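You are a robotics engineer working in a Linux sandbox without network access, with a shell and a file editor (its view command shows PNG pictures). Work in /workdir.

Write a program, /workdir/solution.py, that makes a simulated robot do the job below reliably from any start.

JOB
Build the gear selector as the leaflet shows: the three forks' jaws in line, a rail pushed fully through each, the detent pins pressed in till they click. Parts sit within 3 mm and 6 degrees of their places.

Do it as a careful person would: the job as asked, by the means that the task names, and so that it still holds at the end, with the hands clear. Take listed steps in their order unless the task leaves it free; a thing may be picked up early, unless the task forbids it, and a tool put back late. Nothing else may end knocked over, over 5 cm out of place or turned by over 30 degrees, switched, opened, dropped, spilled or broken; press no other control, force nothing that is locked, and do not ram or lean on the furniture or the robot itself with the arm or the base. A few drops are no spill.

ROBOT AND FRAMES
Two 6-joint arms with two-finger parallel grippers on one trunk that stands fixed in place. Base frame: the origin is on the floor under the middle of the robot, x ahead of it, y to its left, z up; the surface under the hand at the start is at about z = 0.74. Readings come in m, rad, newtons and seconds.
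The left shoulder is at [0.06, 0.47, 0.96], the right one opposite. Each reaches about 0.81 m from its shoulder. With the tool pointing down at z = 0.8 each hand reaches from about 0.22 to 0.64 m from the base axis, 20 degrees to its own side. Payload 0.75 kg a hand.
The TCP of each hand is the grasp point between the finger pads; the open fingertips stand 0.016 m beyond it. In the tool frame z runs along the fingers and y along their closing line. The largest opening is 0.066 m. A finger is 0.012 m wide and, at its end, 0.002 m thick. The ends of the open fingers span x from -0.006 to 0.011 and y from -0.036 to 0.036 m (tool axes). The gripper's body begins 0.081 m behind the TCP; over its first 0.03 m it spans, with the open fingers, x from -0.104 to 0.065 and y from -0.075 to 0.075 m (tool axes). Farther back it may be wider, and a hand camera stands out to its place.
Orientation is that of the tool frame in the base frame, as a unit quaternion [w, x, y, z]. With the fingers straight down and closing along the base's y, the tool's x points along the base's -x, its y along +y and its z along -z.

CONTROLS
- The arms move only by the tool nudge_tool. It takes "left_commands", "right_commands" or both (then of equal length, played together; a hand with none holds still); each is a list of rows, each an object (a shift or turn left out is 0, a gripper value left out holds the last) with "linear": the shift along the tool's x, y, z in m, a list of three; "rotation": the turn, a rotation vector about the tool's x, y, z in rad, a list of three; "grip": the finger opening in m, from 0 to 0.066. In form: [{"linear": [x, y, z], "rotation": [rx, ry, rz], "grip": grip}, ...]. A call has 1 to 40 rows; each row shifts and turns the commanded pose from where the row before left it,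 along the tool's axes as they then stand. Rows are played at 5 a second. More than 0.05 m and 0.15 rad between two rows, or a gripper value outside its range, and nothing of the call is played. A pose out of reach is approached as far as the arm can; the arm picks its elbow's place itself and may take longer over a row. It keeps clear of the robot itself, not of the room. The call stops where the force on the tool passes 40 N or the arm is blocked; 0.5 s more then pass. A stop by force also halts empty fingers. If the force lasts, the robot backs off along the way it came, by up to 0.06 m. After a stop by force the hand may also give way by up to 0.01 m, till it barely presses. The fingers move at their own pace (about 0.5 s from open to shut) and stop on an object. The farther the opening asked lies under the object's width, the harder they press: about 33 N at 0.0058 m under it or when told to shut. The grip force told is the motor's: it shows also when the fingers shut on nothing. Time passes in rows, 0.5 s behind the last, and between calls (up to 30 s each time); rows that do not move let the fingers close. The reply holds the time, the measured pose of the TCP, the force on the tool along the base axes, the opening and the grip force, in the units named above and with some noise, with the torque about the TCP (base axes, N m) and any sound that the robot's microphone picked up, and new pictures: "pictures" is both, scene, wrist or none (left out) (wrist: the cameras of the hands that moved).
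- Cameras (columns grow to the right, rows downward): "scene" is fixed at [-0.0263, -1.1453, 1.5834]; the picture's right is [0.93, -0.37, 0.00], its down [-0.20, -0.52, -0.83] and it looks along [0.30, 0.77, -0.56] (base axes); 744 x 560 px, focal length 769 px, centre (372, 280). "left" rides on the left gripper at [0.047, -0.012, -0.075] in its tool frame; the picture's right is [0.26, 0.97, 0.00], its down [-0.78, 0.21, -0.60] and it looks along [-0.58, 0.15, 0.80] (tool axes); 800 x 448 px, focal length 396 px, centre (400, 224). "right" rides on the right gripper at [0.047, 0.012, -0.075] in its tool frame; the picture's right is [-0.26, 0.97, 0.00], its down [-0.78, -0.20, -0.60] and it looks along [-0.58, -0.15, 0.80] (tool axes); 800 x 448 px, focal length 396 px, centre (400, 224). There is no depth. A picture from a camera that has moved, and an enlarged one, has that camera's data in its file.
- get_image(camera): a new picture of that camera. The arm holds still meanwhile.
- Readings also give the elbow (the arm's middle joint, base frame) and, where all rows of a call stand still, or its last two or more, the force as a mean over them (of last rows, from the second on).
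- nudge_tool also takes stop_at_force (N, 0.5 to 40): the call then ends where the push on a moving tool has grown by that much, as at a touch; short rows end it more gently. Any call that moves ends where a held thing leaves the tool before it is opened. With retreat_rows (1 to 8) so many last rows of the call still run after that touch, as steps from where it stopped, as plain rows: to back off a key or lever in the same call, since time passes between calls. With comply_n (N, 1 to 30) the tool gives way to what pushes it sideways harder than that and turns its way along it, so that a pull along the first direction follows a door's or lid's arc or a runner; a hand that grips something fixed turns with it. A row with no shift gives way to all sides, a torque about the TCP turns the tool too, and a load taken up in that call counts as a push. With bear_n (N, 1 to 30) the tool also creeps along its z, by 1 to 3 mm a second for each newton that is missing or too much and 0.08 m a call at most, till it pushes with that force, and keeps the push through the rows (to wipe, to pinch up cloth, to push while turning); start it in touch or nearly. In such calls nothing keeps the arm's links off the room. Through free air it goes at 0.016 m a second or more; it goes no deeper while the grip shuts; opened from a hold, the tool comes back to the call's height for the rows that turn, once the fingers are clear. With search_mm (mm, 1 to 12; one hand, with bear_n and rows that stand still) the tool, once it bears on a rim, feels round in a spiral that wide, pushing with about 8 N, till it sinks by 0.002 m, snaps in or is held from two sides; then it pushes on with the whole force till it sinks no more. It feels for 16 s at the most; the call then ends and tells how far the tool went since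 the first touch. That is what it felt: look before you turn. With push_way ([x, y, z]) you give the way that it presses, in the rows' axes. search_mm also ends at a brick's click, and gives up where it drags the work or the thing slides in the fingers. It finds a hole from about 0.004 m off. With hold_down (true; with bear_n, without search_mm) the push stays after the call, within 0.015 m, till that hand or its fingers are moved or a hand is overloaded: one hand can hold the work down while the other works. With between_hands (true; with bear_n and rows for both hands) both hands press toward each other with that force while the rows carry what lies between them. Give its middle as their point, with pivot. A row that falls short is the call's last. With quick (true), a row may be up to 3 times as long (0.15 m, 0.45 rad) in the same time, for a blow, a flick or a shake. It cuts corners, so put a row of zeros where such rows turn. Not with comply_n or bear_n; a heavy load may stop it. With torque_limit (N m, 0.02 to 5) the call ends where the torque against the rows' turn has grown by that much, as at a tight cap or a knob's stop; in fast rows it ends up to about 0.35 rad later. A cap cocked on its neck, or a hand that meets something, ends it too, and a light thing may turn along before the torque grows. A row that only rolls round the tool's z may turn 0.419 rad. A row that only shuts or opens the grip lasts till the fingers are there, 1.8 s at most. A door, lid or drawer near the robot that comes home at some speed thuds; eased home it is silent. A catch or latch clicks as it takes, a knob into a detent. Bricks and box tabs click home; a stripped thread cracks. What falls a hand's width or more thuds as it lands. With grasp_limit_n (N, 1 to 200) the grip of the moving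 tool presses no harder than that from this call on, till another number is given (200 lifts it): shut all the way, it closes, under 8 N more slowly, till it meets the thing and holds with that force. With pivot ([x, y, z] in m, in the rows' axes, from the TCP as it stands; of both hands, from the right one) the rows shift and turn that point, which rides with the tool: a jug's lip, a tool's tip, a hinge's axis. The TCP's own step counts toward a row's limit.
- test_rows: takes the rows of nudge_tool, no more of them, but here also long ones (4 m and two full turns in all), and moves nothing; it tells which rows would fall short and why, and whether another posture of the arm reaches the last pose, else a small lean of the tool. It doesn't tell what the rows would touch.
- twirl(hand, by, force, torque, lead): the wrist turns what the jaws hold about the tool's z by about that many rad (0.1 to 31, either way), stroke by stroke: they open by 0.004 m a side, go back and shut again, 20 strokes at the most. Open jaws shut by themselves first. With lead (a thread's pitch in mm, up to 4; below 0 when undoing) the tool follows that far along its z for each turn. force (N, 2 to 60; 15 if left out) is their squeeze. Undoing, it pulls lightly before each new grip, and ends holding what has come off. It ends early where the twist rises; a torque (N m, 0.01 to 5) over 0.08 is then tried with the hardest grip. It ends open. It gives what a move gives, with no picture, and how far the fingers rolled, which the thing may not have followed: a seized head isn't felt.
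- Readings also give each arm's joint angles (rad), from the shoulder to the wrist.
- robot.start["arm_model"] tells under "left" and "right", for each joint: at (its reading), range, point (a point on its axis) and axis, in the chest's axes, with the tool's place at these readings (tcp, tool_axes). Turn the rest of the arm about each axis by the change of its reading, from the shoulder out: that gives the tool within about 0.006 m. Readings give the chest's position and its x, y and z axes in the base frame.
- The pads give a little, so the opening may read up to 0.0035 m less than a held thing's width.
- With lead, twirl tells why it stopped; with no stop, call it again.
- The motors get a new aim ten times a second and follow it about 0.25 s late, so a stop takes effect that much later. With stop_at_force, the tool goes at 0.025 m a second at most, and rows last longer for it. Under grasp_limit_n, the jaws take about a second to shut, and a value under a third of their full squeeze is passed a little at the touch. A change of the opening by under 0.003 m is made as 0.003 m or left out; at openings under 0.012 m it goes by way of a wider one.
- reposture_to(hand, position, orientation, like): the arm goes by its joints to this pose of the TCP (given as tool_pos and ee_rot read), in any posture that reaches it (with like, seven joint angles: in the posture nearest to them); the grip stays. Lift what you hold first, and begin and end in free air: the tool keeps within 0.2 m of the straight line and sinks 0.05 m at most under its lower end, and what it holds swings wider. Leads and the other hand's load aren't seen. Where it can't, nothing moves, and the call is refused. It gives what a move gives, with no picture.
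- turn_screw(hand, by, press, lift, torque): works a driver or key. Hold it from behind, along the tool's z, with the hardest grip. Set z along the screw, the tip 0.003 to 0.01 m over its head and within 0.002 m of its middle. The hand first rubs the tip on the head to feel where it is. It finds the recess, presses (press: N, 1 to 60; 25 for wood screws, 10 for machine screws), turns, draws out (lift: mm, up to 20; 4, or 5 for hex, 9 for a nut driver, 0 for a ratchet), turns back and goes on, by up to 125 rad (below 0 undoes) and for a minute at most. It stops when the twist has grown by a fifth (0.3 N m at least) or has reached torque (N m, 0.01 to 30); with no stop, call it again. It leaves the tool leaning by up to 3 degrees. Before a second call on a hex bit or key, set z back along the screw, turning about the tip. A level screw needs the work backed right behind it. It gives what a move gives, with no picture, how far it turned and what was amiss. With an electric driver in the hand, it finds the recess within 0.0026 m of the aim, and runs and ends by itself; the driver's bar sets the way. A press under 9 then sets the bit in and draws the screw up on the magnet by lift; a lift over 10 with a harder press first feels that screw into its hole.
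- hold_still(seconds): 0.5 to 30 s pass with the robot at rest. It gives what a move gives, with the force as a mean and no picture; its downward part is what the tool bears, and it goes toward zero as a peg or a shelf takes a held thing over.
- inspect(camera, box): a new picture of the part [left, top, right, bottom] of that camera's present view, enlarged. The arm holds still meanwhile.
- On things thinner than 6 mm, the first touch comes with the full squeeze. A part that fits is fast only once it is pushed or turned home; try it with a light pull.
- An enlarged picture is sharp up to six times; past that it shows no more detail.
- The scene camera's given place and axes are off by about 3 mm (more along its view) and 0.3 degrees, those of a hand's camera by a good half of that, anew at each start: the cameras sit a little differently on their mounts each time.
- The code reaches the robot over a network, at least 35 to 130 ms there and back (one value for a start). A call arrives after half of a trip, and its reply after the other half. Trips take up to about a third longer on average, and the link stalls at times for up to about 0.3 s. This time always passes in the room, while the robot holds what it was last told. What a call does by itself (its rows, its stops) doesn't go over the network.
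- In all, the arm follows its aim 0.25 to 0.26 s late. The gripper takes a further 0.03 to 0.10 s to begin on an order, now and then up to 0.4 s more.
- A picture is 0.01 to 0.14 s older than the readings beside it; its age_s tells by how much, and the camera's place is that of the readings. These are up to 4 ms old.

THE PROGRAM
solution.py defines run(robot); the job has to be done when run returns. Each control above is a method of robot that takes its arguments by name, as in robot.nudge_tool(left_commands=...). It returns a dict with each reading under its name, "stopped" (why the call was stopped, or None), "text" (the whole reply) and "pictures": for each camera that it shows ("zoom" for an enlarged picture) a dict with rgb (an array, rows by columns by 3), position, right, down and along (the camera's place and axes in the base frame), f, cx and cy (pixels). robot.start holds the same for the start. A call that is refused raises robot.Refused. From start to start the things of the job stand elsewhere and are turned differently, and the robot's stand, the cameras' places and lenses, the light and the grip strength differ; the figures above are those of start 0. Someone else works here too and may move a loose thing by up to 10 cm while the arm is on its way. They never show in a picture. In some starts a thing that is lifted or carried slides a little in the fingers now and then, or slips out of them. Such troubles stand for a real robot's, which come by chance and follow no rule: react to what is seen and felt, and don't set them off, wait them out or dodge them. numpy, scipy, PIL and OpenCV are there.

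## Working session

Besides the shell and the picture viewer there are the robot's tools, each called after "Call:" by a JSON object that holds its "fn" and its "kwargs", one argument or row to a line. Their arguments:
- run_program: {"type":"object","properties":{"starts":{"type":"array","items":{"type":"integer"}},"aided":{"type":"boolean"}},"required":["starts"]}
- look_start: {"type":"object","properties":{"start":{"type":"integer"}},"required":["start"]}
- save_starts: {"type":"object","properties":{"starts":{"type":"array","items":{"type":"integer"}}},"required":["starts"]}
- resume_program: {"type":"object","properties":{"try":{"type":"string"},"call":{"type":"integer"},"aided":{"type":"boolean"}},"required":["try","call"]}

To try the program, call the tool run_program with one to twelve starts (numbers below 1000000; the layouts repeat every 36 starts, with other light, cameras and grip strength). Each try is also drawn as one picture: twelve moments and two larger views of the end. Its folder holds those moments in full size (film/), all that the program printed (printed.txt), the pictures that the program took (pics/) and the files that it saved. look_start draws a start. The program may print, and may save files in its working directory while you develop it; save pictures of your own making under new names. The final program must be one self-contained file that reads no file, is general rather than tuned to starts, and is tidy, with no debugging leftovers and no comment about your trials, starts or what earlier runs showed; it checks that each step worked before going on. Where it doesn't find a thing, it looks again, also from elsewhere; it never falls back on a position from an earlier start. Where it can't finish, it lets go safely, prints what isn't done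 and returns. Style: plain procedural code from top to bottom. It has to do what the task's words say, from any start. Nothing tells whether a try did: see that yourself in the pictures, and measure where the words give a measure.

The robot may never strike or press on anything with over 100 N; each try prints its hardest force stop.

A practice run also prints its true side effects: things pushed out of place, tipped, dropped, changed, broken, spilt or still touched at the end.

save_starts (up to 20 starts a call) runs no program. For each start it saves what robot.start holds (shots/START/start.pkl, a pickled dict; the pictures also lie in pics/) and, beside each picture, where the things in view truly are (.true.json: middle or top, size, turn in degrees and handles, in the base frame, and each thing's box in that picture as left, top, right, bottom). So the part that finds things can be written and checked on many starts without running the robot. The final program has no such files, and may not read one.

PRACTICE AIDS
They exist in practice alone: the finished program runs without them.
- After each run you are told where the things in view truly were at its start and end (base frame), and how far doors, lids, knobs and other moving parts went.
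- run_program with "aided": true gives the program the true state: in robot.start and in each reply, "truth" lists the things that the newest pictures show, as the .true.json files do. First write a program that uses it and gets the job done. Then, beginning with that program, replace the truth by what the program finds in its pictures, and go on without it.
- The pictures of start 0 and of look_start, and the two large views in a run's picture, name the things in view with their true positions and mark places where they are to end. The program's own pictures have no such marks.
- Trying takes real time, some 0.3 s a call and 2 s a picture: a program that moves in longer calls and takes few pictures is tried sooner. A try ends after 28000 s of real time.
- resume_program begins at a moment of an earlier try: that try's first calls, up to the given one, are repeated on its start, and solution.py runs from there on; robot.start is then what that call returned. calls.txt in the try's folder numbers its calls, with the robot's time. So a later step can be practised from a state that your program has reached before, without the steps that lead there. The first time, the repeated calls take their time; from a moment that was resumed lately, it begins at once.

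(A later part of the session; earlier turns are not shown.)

```bash
cd /workdir; awk '/grip 1[01][0-9] left 0/,/SURVEY 164/' runs/031_start103/log.txt | cut -c1-140; python dev/t51.py 031_start103 128-142 | cut -c1-170
```

```text
 grip 110 left 0 -> 10.5
  view call 115 left q 0.57 n 220 corr 0.4mm 0.01deg
  view call 117 scene q 0.66 n 2174 corr 0.6mm 0.03deg
  measure_held 119 cranked fork q 0.44 n 350 doubt 1.58 [-1.3 -0.3  0.1  0.1  3.4 -0.2] s0.44
  view call 121 right q 0.53 n 539 corr 1.2mm 0.26deg
  measure_held 123 cranked fork q 0.44 n 690 doubt 0.43 [-0.4  0.2 -0.2 -0.1  0.2  0.6] s0.44 r0.45
  view call 126 right q 0.54 n 743 corr 0.5mm 0.05deg
  measure_held 128 cranked fork q 0.43 n 1015 doubt 0.29 [-0.3  0.1  0.1  0.1  0.2 -0.2] s0.43 r0.44 r0.42
    step 130 behind 0.0 left 8.8 side [-1.   1.1  0. ] rot [ 6. -2.  0.] F [-1.  1.  1.] 
    step 131 behind 0.0 left 4.9 side [-1.   1.1  0. ] rot [ 8. -1. -1.] F [-2.  4.  1.] 
    step 132 behind 0.0 left -0.3 side [-1.5  2.1  0. ] rot [14.  2. -2.] F [-6.  9. -0.] 
    step 133 behind 0.0 left -1.0 side [ 0.6 -1.7  0. ] rot [ 8. -2. -3.] F [-9. 12. -1.] 
    step 134 behind 0.0 left -1.3 side [ 0.5 -1.6  0. ] rot [ 9. -1. -3.] F [ 3. -4.  2.] 
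    step 135 behind 0.0 left -6.3 side [-0.4  0.8  0. ] rot [14.  2. -2.] F [ 6. -8.  1.] 
 crept 135 feed_in left -6.3
    step 136 behind 0.0 left 2.2 side [-0.7  0.9  0. ] rot [13.  2. -3.] F [ 6. -9.  0.] 
    play taken up
    step 138 behind 0.0 left 0.5 side [-0.6  0.3  0. ] rot [ 8.  4. -2.] F [ 3. -4.  6.] 
    step 139 behind 0.0 left 0.4 side [-0.3 -0.9  0. ] rot [ 4.  3. -3.] F [ 2. -1.  8.] 
    step 140 behind 1.8 left 0.5 side [-0.4 -1.8  0. ] rot [ 0.  4. -3.] F [-8.  9.  2.] 
    step 141 behind 2.7 left 0.4 side [-0.2 -1.8  0. ] rot [ 1.  2. -4.] F [ 0. -2.  8.] 
    step 142 behind 4.6 left 0.5 side [-0.3 -2.5  0. ] rot [-2.  3. -3.] F [ 3. -6. 11.] 
 crept 142 feed_in left 0.5
 grip 144 left 20.6 -> 20.3
  view call 149 scene q 0.66 n 2293 corr 0.6mm 0.03deg
  view call 154 right q 0.60 n 1097 corr 0.3mm 0.04deg
  refit 156 cranked fork q 0.27 n 718 doubt 0.41 [-2.5  2.3 -1.   0.7  0.2  0.5] s0.42 r0.13
TROUBLE in examine 156 the cranked fork isn't where it was
  view call 159 scene q 0.64 n 2436 corr 0.6mm 0.03deg
SURVEY 164
128 q   -956   880   788  -291  1118 -2412  lag    2   9  19   3  -3   3  tau  -0.6  2.6  4.3  0.2  3.0  0.0  F   -9  14  -3  dp  -0.7  3.9-12.7
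129 q   -958   880   812  -291  1090 -2409  lag    1  14   0   8   6  -4  tau  -0.3 -0.4 -0.8 -0.1 -0.5  0.0  F    2  -3   1  dp   0.5  2.8 -9.6
130 q   -958   883   813  -293  1088 -2407  lag    1  10   3   7   8  -4  tau  -0.1 -0.4  0.1  0.0  0.4  0.0  F   -1   1   1  dp  -0.2  3.4 -8.5
131 q   -959   890   813  -294  1084 -2404  lag    1  10   6   7   8  -2  tau  -0.2  0.1  1.0  0.1  1.0  0.0  F   -2   4   1  dp  -0.7  3.8 -9.4
132 q   -959   898   812  -293  1083 -2403  lag    1  11   9   8  10  -3  tau  -0.7  1.3  2.8  0.2  2.3  0.0  F   -6   9  -0  dp  -1.5  4.8-11.6
133 q   -959   912   790  -294  1085 -2403  lag    0  16   3   6   5  -0  tau  -0.9  1.8  3.5  0.1  2.7 -0.0  F   -9  12  -1  dp  -0.7  3.0-12.3
134 q   -959   913   789  -294  1085 -2403  lag   -0  23  -8   7  10  -3  tau   0.0 -1.4 -1.6 -0.1 -0.9  0.1  F    3  -4   2  dp  -0.4  2.0-12.7
135 q   -958   912   805  -295  1076 -2401  lag    0  28  -3   7   6  -2  tau   0.6 -1.4 -2.4 -0.0 -1.8 -0.0  F    6  -8   1  dp  -0.5  2.8-17.6
136 q   -958   912   813  -297  1069 -2397  lag    0  26   0   6   4  -0  tau   0.1 -1.1 -2.4 -0.2 -1.8  0.0  F    6  -9   0  dp  -0.9  3.0-17.6
137 q   -957   912   819  -302  1062 -2393  lag    2  14   7   1  -4   3  tau   0.6 -2.4 -2.4 -0.0 -1.1  0.1  F    4  -5   3  dp  -0.2  2.3-11.4
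138 q   -956   912   819  -304  1060 -2392  lag    2  11   6  -0  -2   4  tau   0.6 -4.0 -2.9 -0.1 -0.9 -0.0  F    3  -4   6  dp  -0.1  2.3 -9.5
139 q   -956   913   821  -307  1055 -2388  lag    2  10   4  -3  -2   5  tau   0.8 -4.8 -3.0 -0.1 -0.7  0.1  F    2  -1   8  dp   0.0  1.6 -7.7
140 q   -956   912   822  -311  1052 -2386  lag    2   9   1  -5   0   5  tau  -1.2 -0.7  1.6 -0.3  1.8 -0.0  F   -8   9   2  dp  -0.0  1.0 -5.6
141 q   -956   913   821  -309  1052 -2386  lag    1  10  -8  -2   7   2  tau  -0.6 -5.0 -3.1 -0.6 -0.6  0.0  F    0  -2   8  dp  -0.1  0.3 -3.7
142 q   -956   913   822  -311  1049 -2386  lag    0  10 -15  -2  11  -1  tau  -0.0 -7.2 -5.1 -0.6 -1.6  0.0  F    3  -6  11  dp  -0.2 -0.7 -1.7
```

```bash
cd /workdir; wc -l src/*.py dev/dv.py; cat src/80_steps.py
```

```text
   176 src/10_base.py
   206 src/20_models.py
   257 src/30_vision.py
   254 src/40_motion.py
   206 src/50_paths.py
   257 src/60_find.py
   275 src/70_plan.py
   280 src/80_steps.py
   182 src/90_run.py
   229 dev/dv.py
  2322 total
# -------------------------------------------------------------------------------------------- close looks

LEAST_FIT = 0.22


def offset(A, B):
    """How far apart two poses are, in mm and in degrees."""
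    twist = to_twist(inv(A) @ B)
    return norm(twist[:3]), norm(twist[3:]) / DEG


def forget(part):
    S.parts = [p for p in S.parts if p is not part]
    S.last_seen = middle_of(part)


def doubt_about(part, information):
    """The largest error at either end of a part that some information leaves, and its direction."""
    model, covariance = MODELS[part.kind], inv(information + believe(3, 3, 3, 4, 4, 4))
    slopes = [np.c_[np.eye(3), np.cross(point, np.eye(3))] for point in (model.key, 2 * model.middle - model.key)]
    doubts, ways = max((np.linalg.eigh(J @ covariance @ J.T) for J in slopes), key=lambda pair: pair[0][-1])
    return np.sqrt(doubts[-1]), part.T[:3, :3] @ ways[:, -1]


def look_close(hand, part, shun, keep_off=()):
    """An empty hand's enlarged views of a part, from across the shunned line."""
    edges = MODELS[part.kind].edges
    points = carry(part.T, edges[np.linspace(0, len(edges) - 1, 14).astype(int), 0])
    distance = 170 + np.ptp(points, axis=0).max() / 2
    return close_views(hand, part) if look_at(hand, points, distance, shun=shun, keep_off=keep_off, but=part) else []


def refit(part, views, newest, belief):
    """Fits a resting part anew; forgets it if the views, or so many of the newest, don't show it there."""
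    starts = [part.T]
    if part.kind == "pin" and part.done:
        starts += [shift(z=BRIDGE_TOP + HEAD_LENGTH + proud - part.T[2, 3]) @ part.T for proud in (0, 3, 6)]
    elif part.kind == "pin" and not part.exact:
        other = best_guess(guesses_for_pin(middle_of(part)), middle_of(part), views, part)
        starts += [] if other is None else [along_z(other.T[:3, 3], other.T[:3, 2], part.T[:3, 1])]
    result = max((fit_part(part.kind, T, views, belief, part) for T in starts), key=lambda r: r.quality)
    found, sought = result.found[len(views) - newest:].sum(), result.sought[len(views) - newest:].sum()
    if (result.count > 12 and result.quality < LEAST_FIT) or (sought > 12 and found < LEAST_FIT * sought):
        forget(part)
        raise Trouble(f"the {part.kind} isn't where it was")
    part.T = result.T
    return result


def examine(part):
    """Finds exactly how a resting part lies, with the scene camera and as many looks by hand as that takes."""
    part.exact, part.plain = False, 0
    park_both()
    views, shun = close_views("scene", part), unit(middle_of(part) - S.scene.T[:3, 3])
    hand = nearer_hand(middle_of(part))
    for _ in range(3):
        fresh = look_close(hand, part, shun)
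        if not fresh:
            park(hand)
            hand = OTHER[hand]
            continue
        views += fresh
        doubt, shun = doubt_about(part, refit(part, views, len(fresh), believe(3, 3, 3, 4, 4, 4)).information)
        if doubt < 0.4:
            break
    part.exact = True


def measure_held(hand, hold):
    """Finds how the held part sits in the fingers, with as many views as that takes; tells whether it could."""
    part = S.arm[hand].held
    keep_off = [arm_boxes(hand, q) for q in posture_for(hand, backing(hold.T @ part.grasp))[::2]]
    into_tool = adjoint(inv(part.grasp))
    belief = into_tool.T @ believe(4, 0.8, 4, 1.5, 8, 1.5) @ into_tool
    views = close_views(hand, part) + close_views("scene", part)
    for looks in range(4):
        tool = tool_pose(hand)
        for view in views:
            view.T = tool @ inv(tool_pose(hand, view.readings[hand] + S.errors[JOINT_ERRORS[hand]])) @ view.T
            view.readings[hand] = S.arm[hand].reading
        result = fit_part(part.kind, part.T, views, belief, part)
        if looks and result.quality < GOOD_FIT:
            slid = [tool @ shift(3 + x, 0, 9 + z) @ turn(1, a * DEG) @ shift(-3, 0, -9) @ inv(part.grasp)
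                    for x, z, a in product((-8, 0, 8), (-8, 0, 8), range(-40, 41, 4))]
            best = sorted((rough_fit(part.kind, T, views) for T in slid), key=lambda entry: -entry[0])[:4]
            result = max([result] + [fit_part(part.kind, T, views, belief, part) for _, _, T in best], key=lambda r: r.quality)
        if result.quality > GOOD_FIT or (looks == 3 and result.quality > LEAST_FIT):
            part.T, part.grasp = result.T, inv(result.T) @ tool
        doubt, shun = doubt_about(part, belief + result.information)
        if looks == 3 or (looks and result.quality > GOOD_FIT and doubt < 0.35):
            break
        views += look_close(OTHER[hand], part, shun, keep_off)
    return result.quality > LEAST_FIT


# ------------------------------------------------------------------------------------------------- steps

SEATED = {"cranked fork": 2.5, "straight fork": 2.5, "rail": 1.5, "pin": 2.0}
ENTRY = {"cranked fork": 8.0, "straight fork": 8.0, "rail": RAIL_LENGTH - KNOB_LENGTH, "pin": PIN_LENGTH - HEAD_LENGTH}


def withdraw(hand):
    """Takes a hand out of a tight spot, the way it came in."""
    arm = S.arm[hand]
    if arm.way_out is not None:
        way_out, arm.way_out = arm.way_out, None
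        go_straight(hand, way_out, 6.0)


def take_hold(part, hold):
    """Brings the open fingers round a part, with a last look on the way, and shuts them on it."""
    hand, arm, grasp = hold.hand, S.arm[hold.hand], hold.grasp.T
    park(OTHER[hand])
    part.T, part.plain = hold.T, 0
    travel(hand, posture_for(hand, part.T @ grasp @ shift(z=-HOVER)), hold.opening)
    views = close_views(hand, part)
    refit(part, views, len(views), believe(1.2, 1.2, 1.2, 1.5, 1.5, 1.5))
    part.exact, end = False, part.T @ grasp
    distance, angle = offset(hold.T @ grasp, end)
    if distance > 3.5 or angle > 6:
        raise Trouble(f"the {part.kind} lies otherwise than planned")
    arm.way_out = end @ shift(z=-HOVER)
    go_straight(hand, end @ shift(z=-36))
    if creep(hand, end, end[:3, 2], 8 * Z, 4.0, 7.0) > 2.5:
        raise Trouble(f"something is in the way to the {part.kind}")
    if not -4.5 < set_grip(hand, 0) - hold.grasp.width < 1.5:
        set_grip(hand, hold.opening)
        raise Trouble(f"the fingers didn't close well on the {part.kind}")
    part.grasp, arm.held, arm.planned_grasp = grasp, part, hold.grasp


def check_hold(hand):
    arm = S.arm[hand]
    if arm.held is not None and arm.opening < 2:
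        part, arm.held = arm.held, None
        forget(part)
        raise Trouble(f"the {part.kind} has slipped out of the fingers")


def let_go(hand, opening):
    arm = S.arm[hand]
    relax(hand)
    set_grip(hand, opening)
    arm.held, arm.way_out = None, tool_pose(hand) @ shift(z=-HOVER)
    withdraw(hand)


def feed_in(hand, hold, station, start):
    """Moves the held part along its station's way, from so far before its end. Gives the distance left."""
    part, way = S.arm[hand].held, station.way
    short = hold.grasp.short if station.home else 0
    end, key = hold.T @ part.grasp, carry(inv(part.grasp), MODELS[part.kind].key)
    entry = ENTRY[part.kind] - short if station.home else 0
    for out in (start, start - 6):
        go_straight(hand, pose(-out * way) @ end)
    if start > entry + 9:
        creep(hand, pose(-(entry + 2.5) * way) @ end, way, key, 3.0 if station.home else 5.0, 9.0)
    if not station.home:
        left = creep(hand, end, way, key, 2.0, 5.0, 3.0, 0.8)
    elif part.kind == "rail":
        left = creep(hand, end, way, carry(inv(part.grasp), (short + KNOB_LENGTH + 15) * Z), 5.0, 9.0, 0 if short else 3.0, 0.8)
    elif part.kind == "pin":
        if creep(hand, end, way, key, 2.0, 2.5, 0.0, 0.8) > 0.5:
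            feel_in(hand, way)
        left = (carry(end, key) - carry(tool_pose(hand), key)) @ way
    else:
        left = creep(hand, end, way, key, 2.0, 5.0, 3.0, 0.8)
        if left > SEATED[part.kind]:
            stir(hand, way, key)
            left = creep(hand, end, way, key, 2.0, 2.5, 3.0, 0.8)
    check_hold(hand)
    return left


def set_down(hold, station):
    """Carries the held part to a station, feeds it in and lets it go."""
    hand, arm = hold.hand, S.arm[hold.hand]
    part, start = arm.held, station.run - (hold.grasp.short if station.home else 0)
    part.relayed = not station.home
    travel(hand, posture_for(hand, pose(-start * station.way) @ hold.T @ part.grasp))
    for _ in range(4):
        arm.way_out = pose(-start * station.way) @ hold.T @ part.grasp
        check_hold(hand)
        if (station.home or part.kind != "pin") and not measure_held(hand, hold) and station.home:
            raise Trouble(f"can't see how the {part.kind} sits in the fingers")
        distance, angle = offset(hold.grasp.T, part.grasp)
        if distance > 3.5 or angle > 7:
            withdraw(hand)
            hold = best_hold(hand, grasp_now(part, hold.grasp), station, part, LEAVING)
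            if hold is None:
                raise Trouble(f"the {part.kind} has slid too far in the fingers")
            return set_down(hold, station)
        out = (hold.T[:3, 3] - part.T[:3, 3]) @ station.way
        left = feed_in(hand, hold, station, start if out > start - 10 else out)
        if left < (3.0 if station.home else 12):
            let_go(hand, hold.opening)
            part.done = station.home
            return examine(part)
        go_straight(hand, pose(-(min(left + 26, start) - left) * station.way) @ tool_pose(hand), 6.0)
    raise Trouble(f"the {part.kind} doesn't go in")


def lay_down(hand):
    """Lays the held part on a free spot of the bench; from a little higher if the fingers would touch first."""
    part = S.arm[hand].held
    park(OTHER[hand])
    grasp, stations = grasp_now(part, S.arm[hand].planned_grasp), bench_stations(part)[:150]
    for height, station in product((0, 3, 7, 14), stations):
        station = resting(part.kind, shift(z=height) @ station.T)
        hold = best_hold(hand, grasp, station, part, LEAVING)
        if hold is not None:
            return set_down(hold, station)
    raise Trouble(f"no place to lay the {part.kind} down")


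def grasp_now(part, planned):
    """The grasp that a held part has come to be held in."""
    slid = part.grasp[2, 3] - planned.T[2, 3]
    return Record(T=part.grasp, width=planned.width, cost=0, short=planned.short + slid * (part.kind == "rail" and planned.short > 0))


def make_move(move):
    hand = move.take.hand
    take_hold(move.part, move.take)
    S.arm[hand].way_out = shift(z=LIFT) @ tool_pose(hand)
    withdraw(hand)
    check_hold(hand)
    set_down(move.leave, move.station)


def push_rail(part, place):
    """Takes a rail that is partly in by its knob and pushes it on till the knob meets the wall."""
    knob = [(hand, k) for hand in HANDS for k, grasp in enumerate(GRASPS["rail"]) if grasp.short == 0]
    hold = min(holds_at(place, part, LEAVING, knob).values(), key=lambda hold: hold.cost, default=None)
    if hold is None:
        raise Trouble("no way to take a rail by its knob")
    hand = hold.hand
    take_hold(part, Record(hand=hand, grasp=hold.grasp, opening=hold.grasp.width + TAKING[0],
                           T=along_z(part.T[:3, 3], part.T[:3, 2], hold.T[:3, 1])))
    try:
        for _ in range(4):
            if not measure_held(hand, hold) or feed_in(hand, hold, place, (place.T[:3, 3] - part.T[:3, 3]) @ Y) < SEATED["rail"]:
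                break
            go_straight(hand, shift(y=-22) @ tool_pose(hand), 6.0)
    finally:
        let_go(hand, hold.opening)
    examine(part)


def press_pin(part, place):
    """Presses a pin that stands in its hole with the shut fingertips till it clicks."""
    leans = [(0, 0)] + list(product((10 * DEG, 20 * DEG), np.arange(8) * 45 * DEG))
    tools = np.array([pose(place.T[:3, 3]) @ turn(2, bearing) @ turn(1, np.pi + lean) @ turn(2, roll) @ shift(-3, 0, -16)
                      for (lean, bearing), roll in product(leans, np.arange(12) * 30 * DEG)])
    paths = np.array([shift(z=rise) for rise in (0, 10, 25, 45)]) @ tools[:, None]
    options = sorted((cost + 20 * (1 + path[0, 2, 2]), hand, k) for hand in HANDS
                     for k, (cost, path) in enumerate(zip(strain(hand, paths, 0), paths)) if cost < np.inf)
    cost, hand, k = min(((cost + crowding(hand, paths[k], 0, obstacles(hand, part)), hand, k) for cost, hand, k in options[:60]),
                        default=(np.inf, None, None))
    if cost == np.inf:
        raise Trouble("no way to press a pin")
    arm, top = S.arm[hand], part.T[2, 3] - place.T[2, 3]
    park(OTHER[hand])
    travel(hand, posture_for(hand, paths[k, -1]), 0)
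    picture_from(hand)
    arm.way_out = paths[k, -1]
    go_straight(hand, shift(z=top + 24) @ tools[k])
    creep(hand, shift(z=top + 2.5) @ tools[k], -Z, 16 * Z, 3.0, 9.0)
    creep(hand, shift(z=top) @ tools[k], -Z, 16 * Z, 2.0, 3.0, 1.0, 0.8)
    touching, hard, S.clicked = arm.aim, 0, False
    for _ in range(24):
        lean_on(hand, 16 * Z, 36)
        hard += arm.force[2] > 33
        if S.clicked or hard == 4:
            break
    play(hand, rows_to(hand, (arm.aim + touching) / 2) + rows_to(hand, touching) + [{}])
    withdraw(hand)
    examine(part)
```

```bash
cd /workdir; cat src/90_run.py; cat dev/dv.py
```

```text
# --------------------------------------------------------------------------------------------------- job

def begin(robot):
    S.__dict__.clear()
    S.robot, S.base, S.errors, S.parts, S.leaflet, S.mount, S.white = robot, None, np.zeros(36), [], None, {}, {}
    S.arm, S.last_seen, S.clicked, S.started = {hand: Record(held=None, way_out=None) for hand in HANDS}, None, False, False
    note(robot.start)
    for hand in HANDS:
        S.mount[hand] = inv(links(hand, S.arm[hand].reading)[-1]) @ told_pose(robot.start["pictures"][hand])


def choose_parking(hand):
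    """The folded posture that hides least of the bench from the scene camera."""
    eye = 1000 * np.array(S.robot.start["pictures"]["scene"]["position"])
    spots = np.array([(x, y, BENCH_HEIGHT) for x in range(260, 700, 50) for y in range(-400, 401, 50)], float)
    outward = np.sign(SHOULDER[hand][1])

    def hides(q):
        frames = links(hand, q)
        boxes = [carry_boxes(T, b) for T, b in zip(frames[1:3] + frames[4:], LINK_BOXES[1:] + (HAND_BOXES,))]
        return hidden(spots, eye, np.concatenate(boxes)).mean() + 0.02 * abs(q[0] - outward * 0.5)

    return min((np.array([outward * waist, -1.0, 2.35, 0, 1.2, 0]) for waist in (-1.2, -0.8, 0.1, 0.5, 0.9, 1.3)), key=hides)


def get_bearings():
    """Folds the arms away, finds the housing, and calibrates both arms on it."""
    for hand in HANDS:
        S.arm[hand].parked = choose_parking(hand)
        reposture(hand, S.arm[hand].parked)
    S.scene = find_housing(S.robot.get_image(camera="scene")["pictures"]["scene"])
    S.leaflet = find_leaflet([S.scene])
    views = [S.scene]
    for hand in HANDS:
        side = np.array([1, np.sign(SHOULDER[hand][1]), 1])
        for target, wish, distance in (((0, 30, 30), (-0.5, 0.5, 1), 400), ((0, 0, 30), (-0.9, 0.1, 1), 330), ((0, 40, 30), (0.1, 1, 1), 300),
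                                       ((30, 200, 0), (-0.3, 0.1, 1), 330), ((0, 0, 30), (-0.1, 0, 1), 280), ((0, 0, 30), (-0.8, 0.9, 1), 280)):
            if look_at(hand, side * target, distance, 2 * unit(side * wish)):
                views.append(picture_from(hand))
        park(hand)
    S.fixes = []
    for view in views:
        view.T = predict_camera(view)[0]
        localise(view, keep=True)
    calibrate()
    balance_white(views)
    return views


def survey(views):
    """Looks over the bench, more and more closely, till all the parts are known."""
    views, tried = views + scene_tiles(), []
    if S.last_seen is not None:
        hand, spot = nearer_hand(S.last_seen), S.last_seen * (1, 1, 0)
        for wish in (Z - 0.6 * X, Z + 0.7 * Y, Z - 0.7 * Y):
            if look_at(hand, spot, 320, wish):
                views.append(picture_from(hand))
    S.last_seen = None
    detect_parts(views)
    while missing() and len(tried) < 16:
        more = look_where_unseen(views, tried) + look_where_unseen(views, tried)
        if not more:
            break
        views += more
        detect_parts(views)
    park_both()


def check_bench():
    """Examines anew any part that the scene camera shows less plainly than it did the last time."""
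    views = scene_tiles()
    for part in list(S.parts):
        result = fit_part(part.kind, part.T, views, believe(0.5, 0.5, 0.5, 0.5, 0.5, 0.5), part, (1.0, 0.8))
        was, part.plain = part.plain, result.quality
        if result.count > 15 and result.quality < 0.6 * was:
            examine(part)


def shortfall(part, place):
    """How far a part still has to go along its way into a place, or None if it isn't on that way."""
    if part.kind != place.kind:
        return None
    model = MODELS[part.kind]
    gap = place.T[:3, 3] - part.T[:3, 3]
    if model.round:
        mouth = carry(inv(part.T), carry(place.T, model.key) - ENTRY[part.kind] * place.way)
        entered = norm(mouth[:2]) < 4.5 and 0 < mouth[2] < model.key[2] - 2 and part.T[:3, 2] @ place.way > 0.93
    else:
        entered = norm(gap) < 2.5 and min(offset(T, place.T)[1] for T in like_poses(part.kind, part.T)) < 4
    return gap @ place.way if entered else None


def is_in_a_place(part):
    return any(shortfall(part, place) is not None for place in PLACES)


def open_places():
    """The places that aren't filled yet, in the leaflet's order, each with the part that is on its way in."""
    found = []
    for part in S.parts:
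        part.done = is_in_a_place(part)
    for place in PLACES:
        part = next((part for part in S.parts if shortfall(part, place) is not None), None)
        if part is None or shortfall(part, place) > SEATED[place.kind]:
            found.append((place, part))
    return found


PLACES = make_places()


def work_on(place, part):
    """Does the next thing that a place needs."""
    if part is not None:
        (push_rail if place.kind == "rail" else press_pin)(part, place)
        return
    move = next_move(place)
    if move is None:
        for part in loose_parts(place.kind):
            examine(part)
        survey([])
        raise Trouble(f"no way to bring a {place.kind} to its place")
    if not move.part.exact:
        before = move.part.T = move.take.T
        examine(move.part)
        distance, angle = offset(before, move.part.T)
        if distance > 1.2 or angle > 2.5:
            return
        move.take.T = move.part.T
    make_move(move)


def tidy_up():
    """Gets both hands into the open, empty and parked. A held part is laid on the bench, unless it sticks in its place."""
    for hand, arm in S.arm.items():
        check_hold(hand)
        part = arm.held
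        if part is not None and not arm.synced and is_in_a_place(part):
            let_go(hand, arm.planned_grasp.width + min(LEAVING))
            examine(part)
        withdraw(hand)
    for hand, arm in S.arm.items():
        if arm.held is not None:
            lay_down(hand)
    park_both()


def assemble():
    """Works through the open places; gives up when many rounds in a row have filled none."""
    fewest, rounds, S.started = len(PLACES), 0, True
    while rounds < 16:
        rounds += 1
        try:
            tidy_up()
            check_bench()
            if S.last_seen is not None:
                survey([])
            to_do = open_places()
            if not to_do:
                return
            if len(to_do) < fewest:
                fewest, rounds = len(to_do), 0
            work_on(*to_do[0])
        except (Trouble, S.robot.Refused) as trouble:
            print("Trouble:", trouble)


def finish():
    """Leaves the hands empty and clear, and says what isn't done."""
    for _ in range(3):
        with suppress(Trouble, S.robot.Refused):
            tidy_up()
            break
    left = [place.name for place, _ in open_places()]
    print("Not done: " + ", ".join(left) if left else "The gear selector is built.")


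def run(robot):
    begin(robot)
    survey(get_bearings())
    assemble()
    finish()
import sys,pickle,json,glob,time,os
sys.path.insert(0,'/workdir/dev')
import numpy as np, cv2
import main as M
from main import *
from vis import mont
np.set_printoptions(linewidth=200,suppress=True,precision=2)
def start_of(n): return pickle.load(open(f'/workdir/shots/{n%36}/start.pkl','rb'))
def truth_of(n):
    out={}
    for f in glob.glob(f'/workdir/shots/{n%36}/pics/*.true.json'):
        for t in json.load(open(f))['things']: out[(t['name'],)+tuple(t['centre'])]=t
    return list(out.values())
def origin_of(n):
    c=min((t['centre'] for t in truth_of(n) if t['name']=='cranked fork'),key=lambda c:c[0])
    return np.array([c[0]*1e3-85,c[1]*1e3-235.5,740])
def draw(view,items,sc=1,occl=True):
    im=cv2.resize(view.rgb,None,fx=sc,fy=sc,interpolation=cv2.INTER_CUBIC)
    for model,T in items:
        sh=shown_edges(model,T,view,view.arms if occl else None)
        for p,w in zip(sh.pixels,sh.weight): cv2.circle(im,tuple(int(a) for a in np.round((p*sc-.5)*8)),8,(255,0,0) if w==1 else (0,80,255),-1,cv2.LINE_AA,3)
    return im
def drawboxes(im,view,boxes,col=(255,255,0),sc=1):
    for b in boxes:
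        C=np.array([b[3]+(np.array(s)*b[4])@b[:3] for s in product((-1,1),repeat=3)]); u,z=project(view,C)
        for i in range(8):
            for k in(1,2,4):
                if i&k==0 and z[i]>5 and z[i|k]>5: cv2.line(im,tuple(int(a) for a in u[i]*sc),tuple(int(a) for a in u[i|k]*sc),col,1,cv2.LINE_AA)
    return im
class Rec:
    def __init__(s,robot):
        s._r=robot; s.start=robot.start; s.Refused=robot.Refused; s.calls=[]
    def __getattr__(s,name):
        def f(**k):
            try: r=getattr(s._r,name)(**k)
            except s.Refused as e: s.calls.append((name,k,e.args)); raise
            s.calls.append((name,k,r)); return r
        return f
    def save(s,extra=None):
        def pk(r):
            if not isinstance(r,dict): return r
            return dict(r,pictures={c:dict(p,rgb=cv2.imencode('.png',p['rgb'],[cv2.IMWRITE_PNG_COMPRESSION,1])[1]) for c,p in (r.get('pictures') or {}).items()})
        pickle.dump(dict(start=pk(s.start),calls=[(n,k,pk(r)) for n,k,r in s.calls],extra=extra),open('rec.pkl','wb'))
class End(BaseException): pass
def unpk(r): return dict(r,pictures={c:dict(p,rgb=cv2.imdecode(p['rgb'],1)) for c,p in r['pictures'].items()})
def rundir(run): return sorted(glob.glob(f'/workdir/runs/{run}*'))[-1]
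class Replay:
    class Refused(Exception): pass
    def __init__(s,run=None,stop=None,start=None):
        if start is not None: s.start=start; return
        d=pickle.load(open(rundir(run)+'/rec.pkl','rb')); s.start=unpk(d['start']); s.calls=d['calls']; s.i=0; s.stop=stop or len(s.calls); s.extra=d['extra']; s.n=int(rundir(run).split('start')[-1])
    def __getattr__(s,name):
        def f(**k):
            if s.i>=s.stop or s.calls[s.i][0]!=name: raise End(s.i,name)
            r=s.calls[s.i][2]; s.i+=1
            if not isinstance(r,dict): raise s.Refused(*r)
            return unpk(r)
        return f
def ncall(): return len(getattr(S.robot,'calls',[])) if 'i' not in vars(S.robot) else S.robot.i
D6=np.array([1,1,1,57.3,57.3,57.3])
def verbose():
    if hasattr(M,'_v'): return
    M._v=1
    def patch(name,after=None,before=None):
        f=getattr(M,name)
        def g(*a,**k):
            fr=sys._getframe(1); pre=before(fr,*a,**k) if before else None
            try: r=f(*a,**k)
            except Trouble as e:
                if not hasattr(e,'told'): e.told=1; LOG('TROUBLE in',name,ncall(),e)
                raise
            if after: after(fr,pre,r,*a,**k)
            return r
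        setattr(M,name,g)
    def loc(fr,T0,v,*a,**k):
        d=to_twist(inv(T0)@v.T); LOG('  view call',ncall()-1,v.camera,'q %.2f n %d'%(v.quality,v.count),'corr %.1fmm %.2fdeg'%(norm(d[:3]),norm(d[3:])/DEG))
    patch('localise',loc,lambda fr,v,**k: predict_camera(v)[0])
    def st(fr,pre,r,hand,*a,**k):
        L=fr.f_locals
        if fr.f_code.co_name=='creep': logstep(hand,L['end'],L['way'],L['key'],L['behind'],LAST[0])
        else: LOG('    stir',ncall()-1,(carry(tool_pose(hand),L['key'])-L['start']).round(1),np.round(LAST[0][hand+'_ft_force']))
    patch('steer',st)
    patch('lean_on',lambda fr,pre,r,h,key,f: LOG('    lean',ncall()-1,carry(tool_pose(h),key).round(1),'F',S.arm[h].force.round(),'lag',((S.arm[h].reading-S.arm[h].aim)*1e3).round(),'q',(S.arm[h].reading*1e3).round()))
    def nt(fr,pre,r,*a):
        LAST[0]=r
        if sound(r): LOG('  SOUND',ncall()-1,sound(r))
    patch('note',nt)
    def snap(fr,*a):
        if isinstance(S.robot,Rec): pickle.dump({k:v for k,v in vars(S).items() if k!='robot'},open('snap%d.pkl'%ncall(),'wb'))
    patch('work_on',None,snap); patch('take_up_play',lambda fr,pre,r,*a: ncall()>pre and LOG('    play taken up'),lambda *a: ncall())
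    def fp(fr,pre,r,kind,T,views,belief,but=None,*a,**k):
        who=fr.f_code.co_name
        if who=='<genexpr>': who=fr.f_back.f_code.co_name
        if who in('refit','measure_held'):
            d=to_twist(inv(but.T)@r.T) if who=='refit' else to_twist(inv(tool_pose(fr.f_locals['hand']))@r.T@but.grasp)
            LOG(' ',who,ncall(),kind,'q %.2f n %d doubt %.2f'%(r.quality,r.count,doubt_about(but,r.information+belief)[0]),(d*D6).round(1),' '.join('%s%.2f'%(v.camera[0],f/max(s,1)) for v,f,s in zip(views,r.found,r.sought)))
        if who=='check_bench' and r.quality<0.75*but.plain: LOG('  bench',kind,'q %.2f n %d was %.2f'%(r.quality,r.count,but.plain))
    patch('fit_part',fp)
    patch('survey',lambda *a,**k: inventory(),lambda *a,**k: LOG('SURVEY',ncall()))
    patch('make_move',None,lambda fr,m: LOG('MOVE',ncall(),describe(m),'cpu %d'%time.process_time()))
    for n in('push_rail','press_pin'): patch(n,None,lambda fr,*a,n=n: LOG(n.upper(),ncall()))
    def ex(fr,pre,r,part):
        near=min((p for p in PLACES if p.kind==part.kind),key=lambda p: norm(p.T[:3,3]-part.T[:3,3]))
        LOG(' examined',ncall(),part.kind,middle_of(part).round(1),part.T[:3,2].round(3),'short',shortfall(part,near),(part.T[:3,3]-near.T[:3,3]).round(1) if shortfall(part,near) is not None else '')
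    patch('examine',ex)
    patch('set_grip',lambda fr,pre,r,hand,o: LOG(' grip',ncall()-1,hand,o,'->',round(r,1)))
    patch('creep',lambda fr,pre,r,*a,**k: LOG(' crept',ncall()-1,fr.f_code.co_name,'left %.1f'%r))
    patch('feel_in',lambda fr,pre,r,h,w: LOG(' felt',ncall()-1,LAST[0]['stopped'],[l for l in LAST[0]['text'].split('\n') if 'since the' in l],S.arm[h].force.round()))
    for n in('work_on','lay_down','tidy_up','take_hold','set_down','check_bench'): patch(n)
VIEWS=[]; LAST=[None]
LOGF=[None]
def LOG(*a):
    if LOGF[0] is None: print(*a)
    else: print(*a,file=LOGF[0],flush=True)
def wrap(body):
    def run(robot):
        r=Rec(robot); LOGF[0]=open('log.txt','w'); verbose(); VIEWS.clear()
        try: body(r)
        finally: r.save()
    return run
def resumed(run,call,then=None):
    def body(robot):
        S.__dict__.update(pickle.load(open(rundir(run)+'/snap%d.pkl'%call,'rb'))); S.robot=robot; robot.start=unpk(pickle.load(open(rundir(run)+'/rec.pkl','rb'))['start']); robot.calls+=[('',{},None)]*call
        for p in S.parts: p.relayed=getattr(p,'relayed',False); p.handy=getattr(p,'handy',False)
        S.clicked=False
        (then or M.assemble)()
    return wrap(body)
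def replay(body,run,stop=None,quiet=False):
    r=Replay(run,stop); VIEWS.clear()
    verbose()
    if quiet: LOGF[0]=open(os.devnull,'w')
    try: body(r)
    except End as e: print('replay ended',e.args)
    LOGF[0]=None
    return r
def truth_parts(things,origin):
    out=[]
    for t in things:
        c=np.array(t['centre'])*1e3-origin; yaw=t['yaw']*DEG; d=np.array([np.cos(yaw),np.sin(yaw),0]); n=t['name']
        if n=='cranked fork': out.append(Record(kind=n,T=pose(c)@turn(2,yaw+np.pi/2)@shift(-30.5,0,-55)))
        elif n=='straight fork':
            T=pose(c)@turn(2,yaw+np.pi/2)@shift(z=-55)
            out.append(Record(kind=n,T=T,tilt=t['tilt']))
        elif n=='shift rail':
            if c[2]<8.4: d[2]=0.0145
            out.append(Record(kind='rail',T=along_z(c,-d,np.cross(Z,d))@shift(z=-112.5)))
        elif n=='detent pin': out.append(Record(kind='pin',T=along_z(c,d,np.cross(Z,d))@shift(z=-14)))
    for p in out: p.done=p.clicked=p.exact=p.relayed=p.handy=False; p.plain=0; p.quality=1
    return out
def ortho(v,T,x0,x1,z0,z1,y=0,sc=6,step=5,gamma=0.8):
    a,b=np.meshgrid(np.arange(x0,x1,1/sc),np.arange(z1,z0,-1/sc)); u,_=project(v,carry(T,np.dstack([a,0*a+y,b])))
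    im=cv2.remap(np.uint8(255*(v.rgb/255)**gamma),(u[...,0]-.5).astype('f'),(u[...,1]-.5).astype('f'),cv2.INTER_CUBIC)
    for x in range(x0,x1,step):
        for z in range(z1,z0,-step): cv2.circle(im,((x-x0)*sc,(z1-z)*sc),2 if x%10==0 and z%10==0 else 1,(255,0,0),-1)
    for x in range(x0,x1,10): cv2.putText(im,str(x),((x-x0)*sc,12),0,.45,(255,255,0))
    for z in range(z1,z0,-10): cv2.putText(im,str(z),(0,(z1-z)*sc),0,.45,(255,255,0))
    return im
def load_det(n):
    d=pickle.load(open(f'/workdir/tmp/det{n}.pkl','rb'))
    S.base,S.errors,S.white,S.arm,S.mount=d['base'],d['errors'],d['white'],d['arm'],d['mount']; S.parts=[]; S.leaflet=None
    return d['views'],d['first']
def compare(n,parts=None):
    tp=truth_parts(truth_of(n),origin_of(n)); parts=S.parts if parts is None else parts; out=[]
    mid=lambda p: carry(p.T,MODELS[p.kind].middle)
    used=set()
    for t in tp:
        c=[(norm(mid(p)-mid(t)),k) for k,p in enumerate(parts) if p.kind==t.kind]
        if not c or min(c)[0]>40: out.append('%s MISSING@%s'%(t.kind[:3],mid(t).round())); continue
        d,k=min(c); p=parts[k]; used.add(k)
        ax=2 if MODELS[p.kind].round else 0
        a=np.degrees(np.arccos(np.clip(p.T[:3,ax]@t.T[:3,ax],-1,1)))
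        if p.kind=='straight fork': a=min(a,180-a)
        out.append('%s %.1f/%.0f q%.2f'%(t.kind[:3],d,a,p.quality))
    for k,p in enumerate(parts):
        if k not in used: out.append('EXTRA %s@%s q%.2f'%(p.kind[:3],mid(p).round(),p.quality))
    return ' | '.join(out)
LEAF=pickle.load(open('/workdir/dev/leaf.pkl','rb'))
def true_leaflet(n): return pose(-origin_of(n))@LEAF[n%36]
def views_of(run,stop=None,log=False,hook=None):
    """re-localise every picture of a run, whatever the moves were"""
    d=pickle.load(open(rundir(run)+'/rec.pkl','rb')); begin(Replay(start=unpk(d['start']))); out=[]
    for i,(name,k,r) in enumerate(d['calls'][:stop]):
        if not isinstance(r,dict): continue
        if 'left_opening' in r: note(r)
        if r.get('pictures'):
            r=unpk(r)
            for c,p in r['pictures'].items():
                cam=k['camera'] if c=='zoom' else c
                if S.base is None: v=find_housing(p)
                else:
                    v=make_view(cam,p); T0=v.T; v=M.localise(v); dd=to_twist(inv(T0)@v.T)
                    if log: print(len(out),'call',i,cam,'q %.2f n %d corr %.1fmm %.2fdeg'%(v.quality,v.count,norm(dd[:3]),norm(dd[3:])/DEG))
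                v.call=i; out.append(v)
                if hook: hook(v,len(out)-1)
    return out
def fake_state(n):
    """a world with the true parts of layout n, arms parked"""
    begin(Replay(start=start_of(n))); S.base=S.first_base=pose(-origin_of(n)); S.fixes=[]
    S.parts=truth_parts(truth_of(n),origin_of(n))
    S.leaflet=true_leaflet(n)
    for h in HANDS: S.arm[h].reading=S.arm[h].parked=choose_parking(h)
def describe(m):
    t=m.take.T@m.take.grasp.T; l=m.leave.T@m.leave.grasp.T
    return '%s %s%s c%.1f(%.1f+%.1f) w%d tilt %d/%d'%(m.part.kind[:3],m.take.hand[0],'' if m.station.home else ' RELAY',m.cost,m.take.cost,m.leave.cost,m.take.grasp.width,np.degrees(np.arccos(-t[2,2])),np.degrees(np.arccos(min(1,-l[2,2]))))

def logstep(hand,end,way,key,asked,reply):
    d=carry(tool_pose(hand),key)-carry(end,key); left=-d@way; r=to_twist(tool_pose(hand)@inv(end))[3:]*1e3
    LOG('    step %d behind %.1f left %.1f side'%(ncall()-1,asked,left),(d+left*way).round(1),'rot',r.round(),'F',np.round(reply[hand+'_ft_force'],0),reply['stopped'] or '')
def sound(reply):
    return ' '.join(l for l in reply['text'].split('\n') if 'sound' in l.lower() or 'heard' in l.lower() or 'thud' in l.lower())
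def inventory():
    for p in S.parts: LOG('part',p.kind,middle_of(p).round(1),p.T[:3,2].round(2),'%.2f'%p.quality)
def joint_log(run):
    """per nudge/reposture call: (call, hand, aim, reading before, reading after, rows, reply text)"""
    d=pickle.load(open(rundir(run)+'/rec.pkl','rb')); out=[]; cmd={}; rd=read_joints
    last={h:rd(d['start'],h) for h in HANDS}
    for i,(name,k,r) in enumerate(d['calls']):
        if not isinstance(r,dict): continue
        if name=='reposture_to':
            w,x,y,z=k['orientation']; cmd[k['hand']]=pose(np.array(k['position'])*1e3,Rotation.from_quat([x,y,z,w]).as_matrix())
        if name=='nudge_tool':
            for h in HANDS:
                if h+'_commands' in k and h in cmd:
                    for row in k[h+'_commands']:
                        cmd[h]=cmd[h]@from_twist(np.r_[np.array(row.get('linear',[0,0,0]))*1e3,row.get('rotation',[0,0,0])])
                    if r['stopped'] or 'bear_n' in k: del cmd[h]
                    else: out.append(Record(call=i,hand=h,aim=solve_joints(h,cmd[h]),before=last[h],after=rd(r,h),rows=len(k[h+'_commands']),opening=r[h+'_opening'],t=r['t'],force=np.array(r[h+'_ft_force'])))
        if 'left_opening' in r: last={h:rd(r,h) for h in HANDS}
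    return out
```

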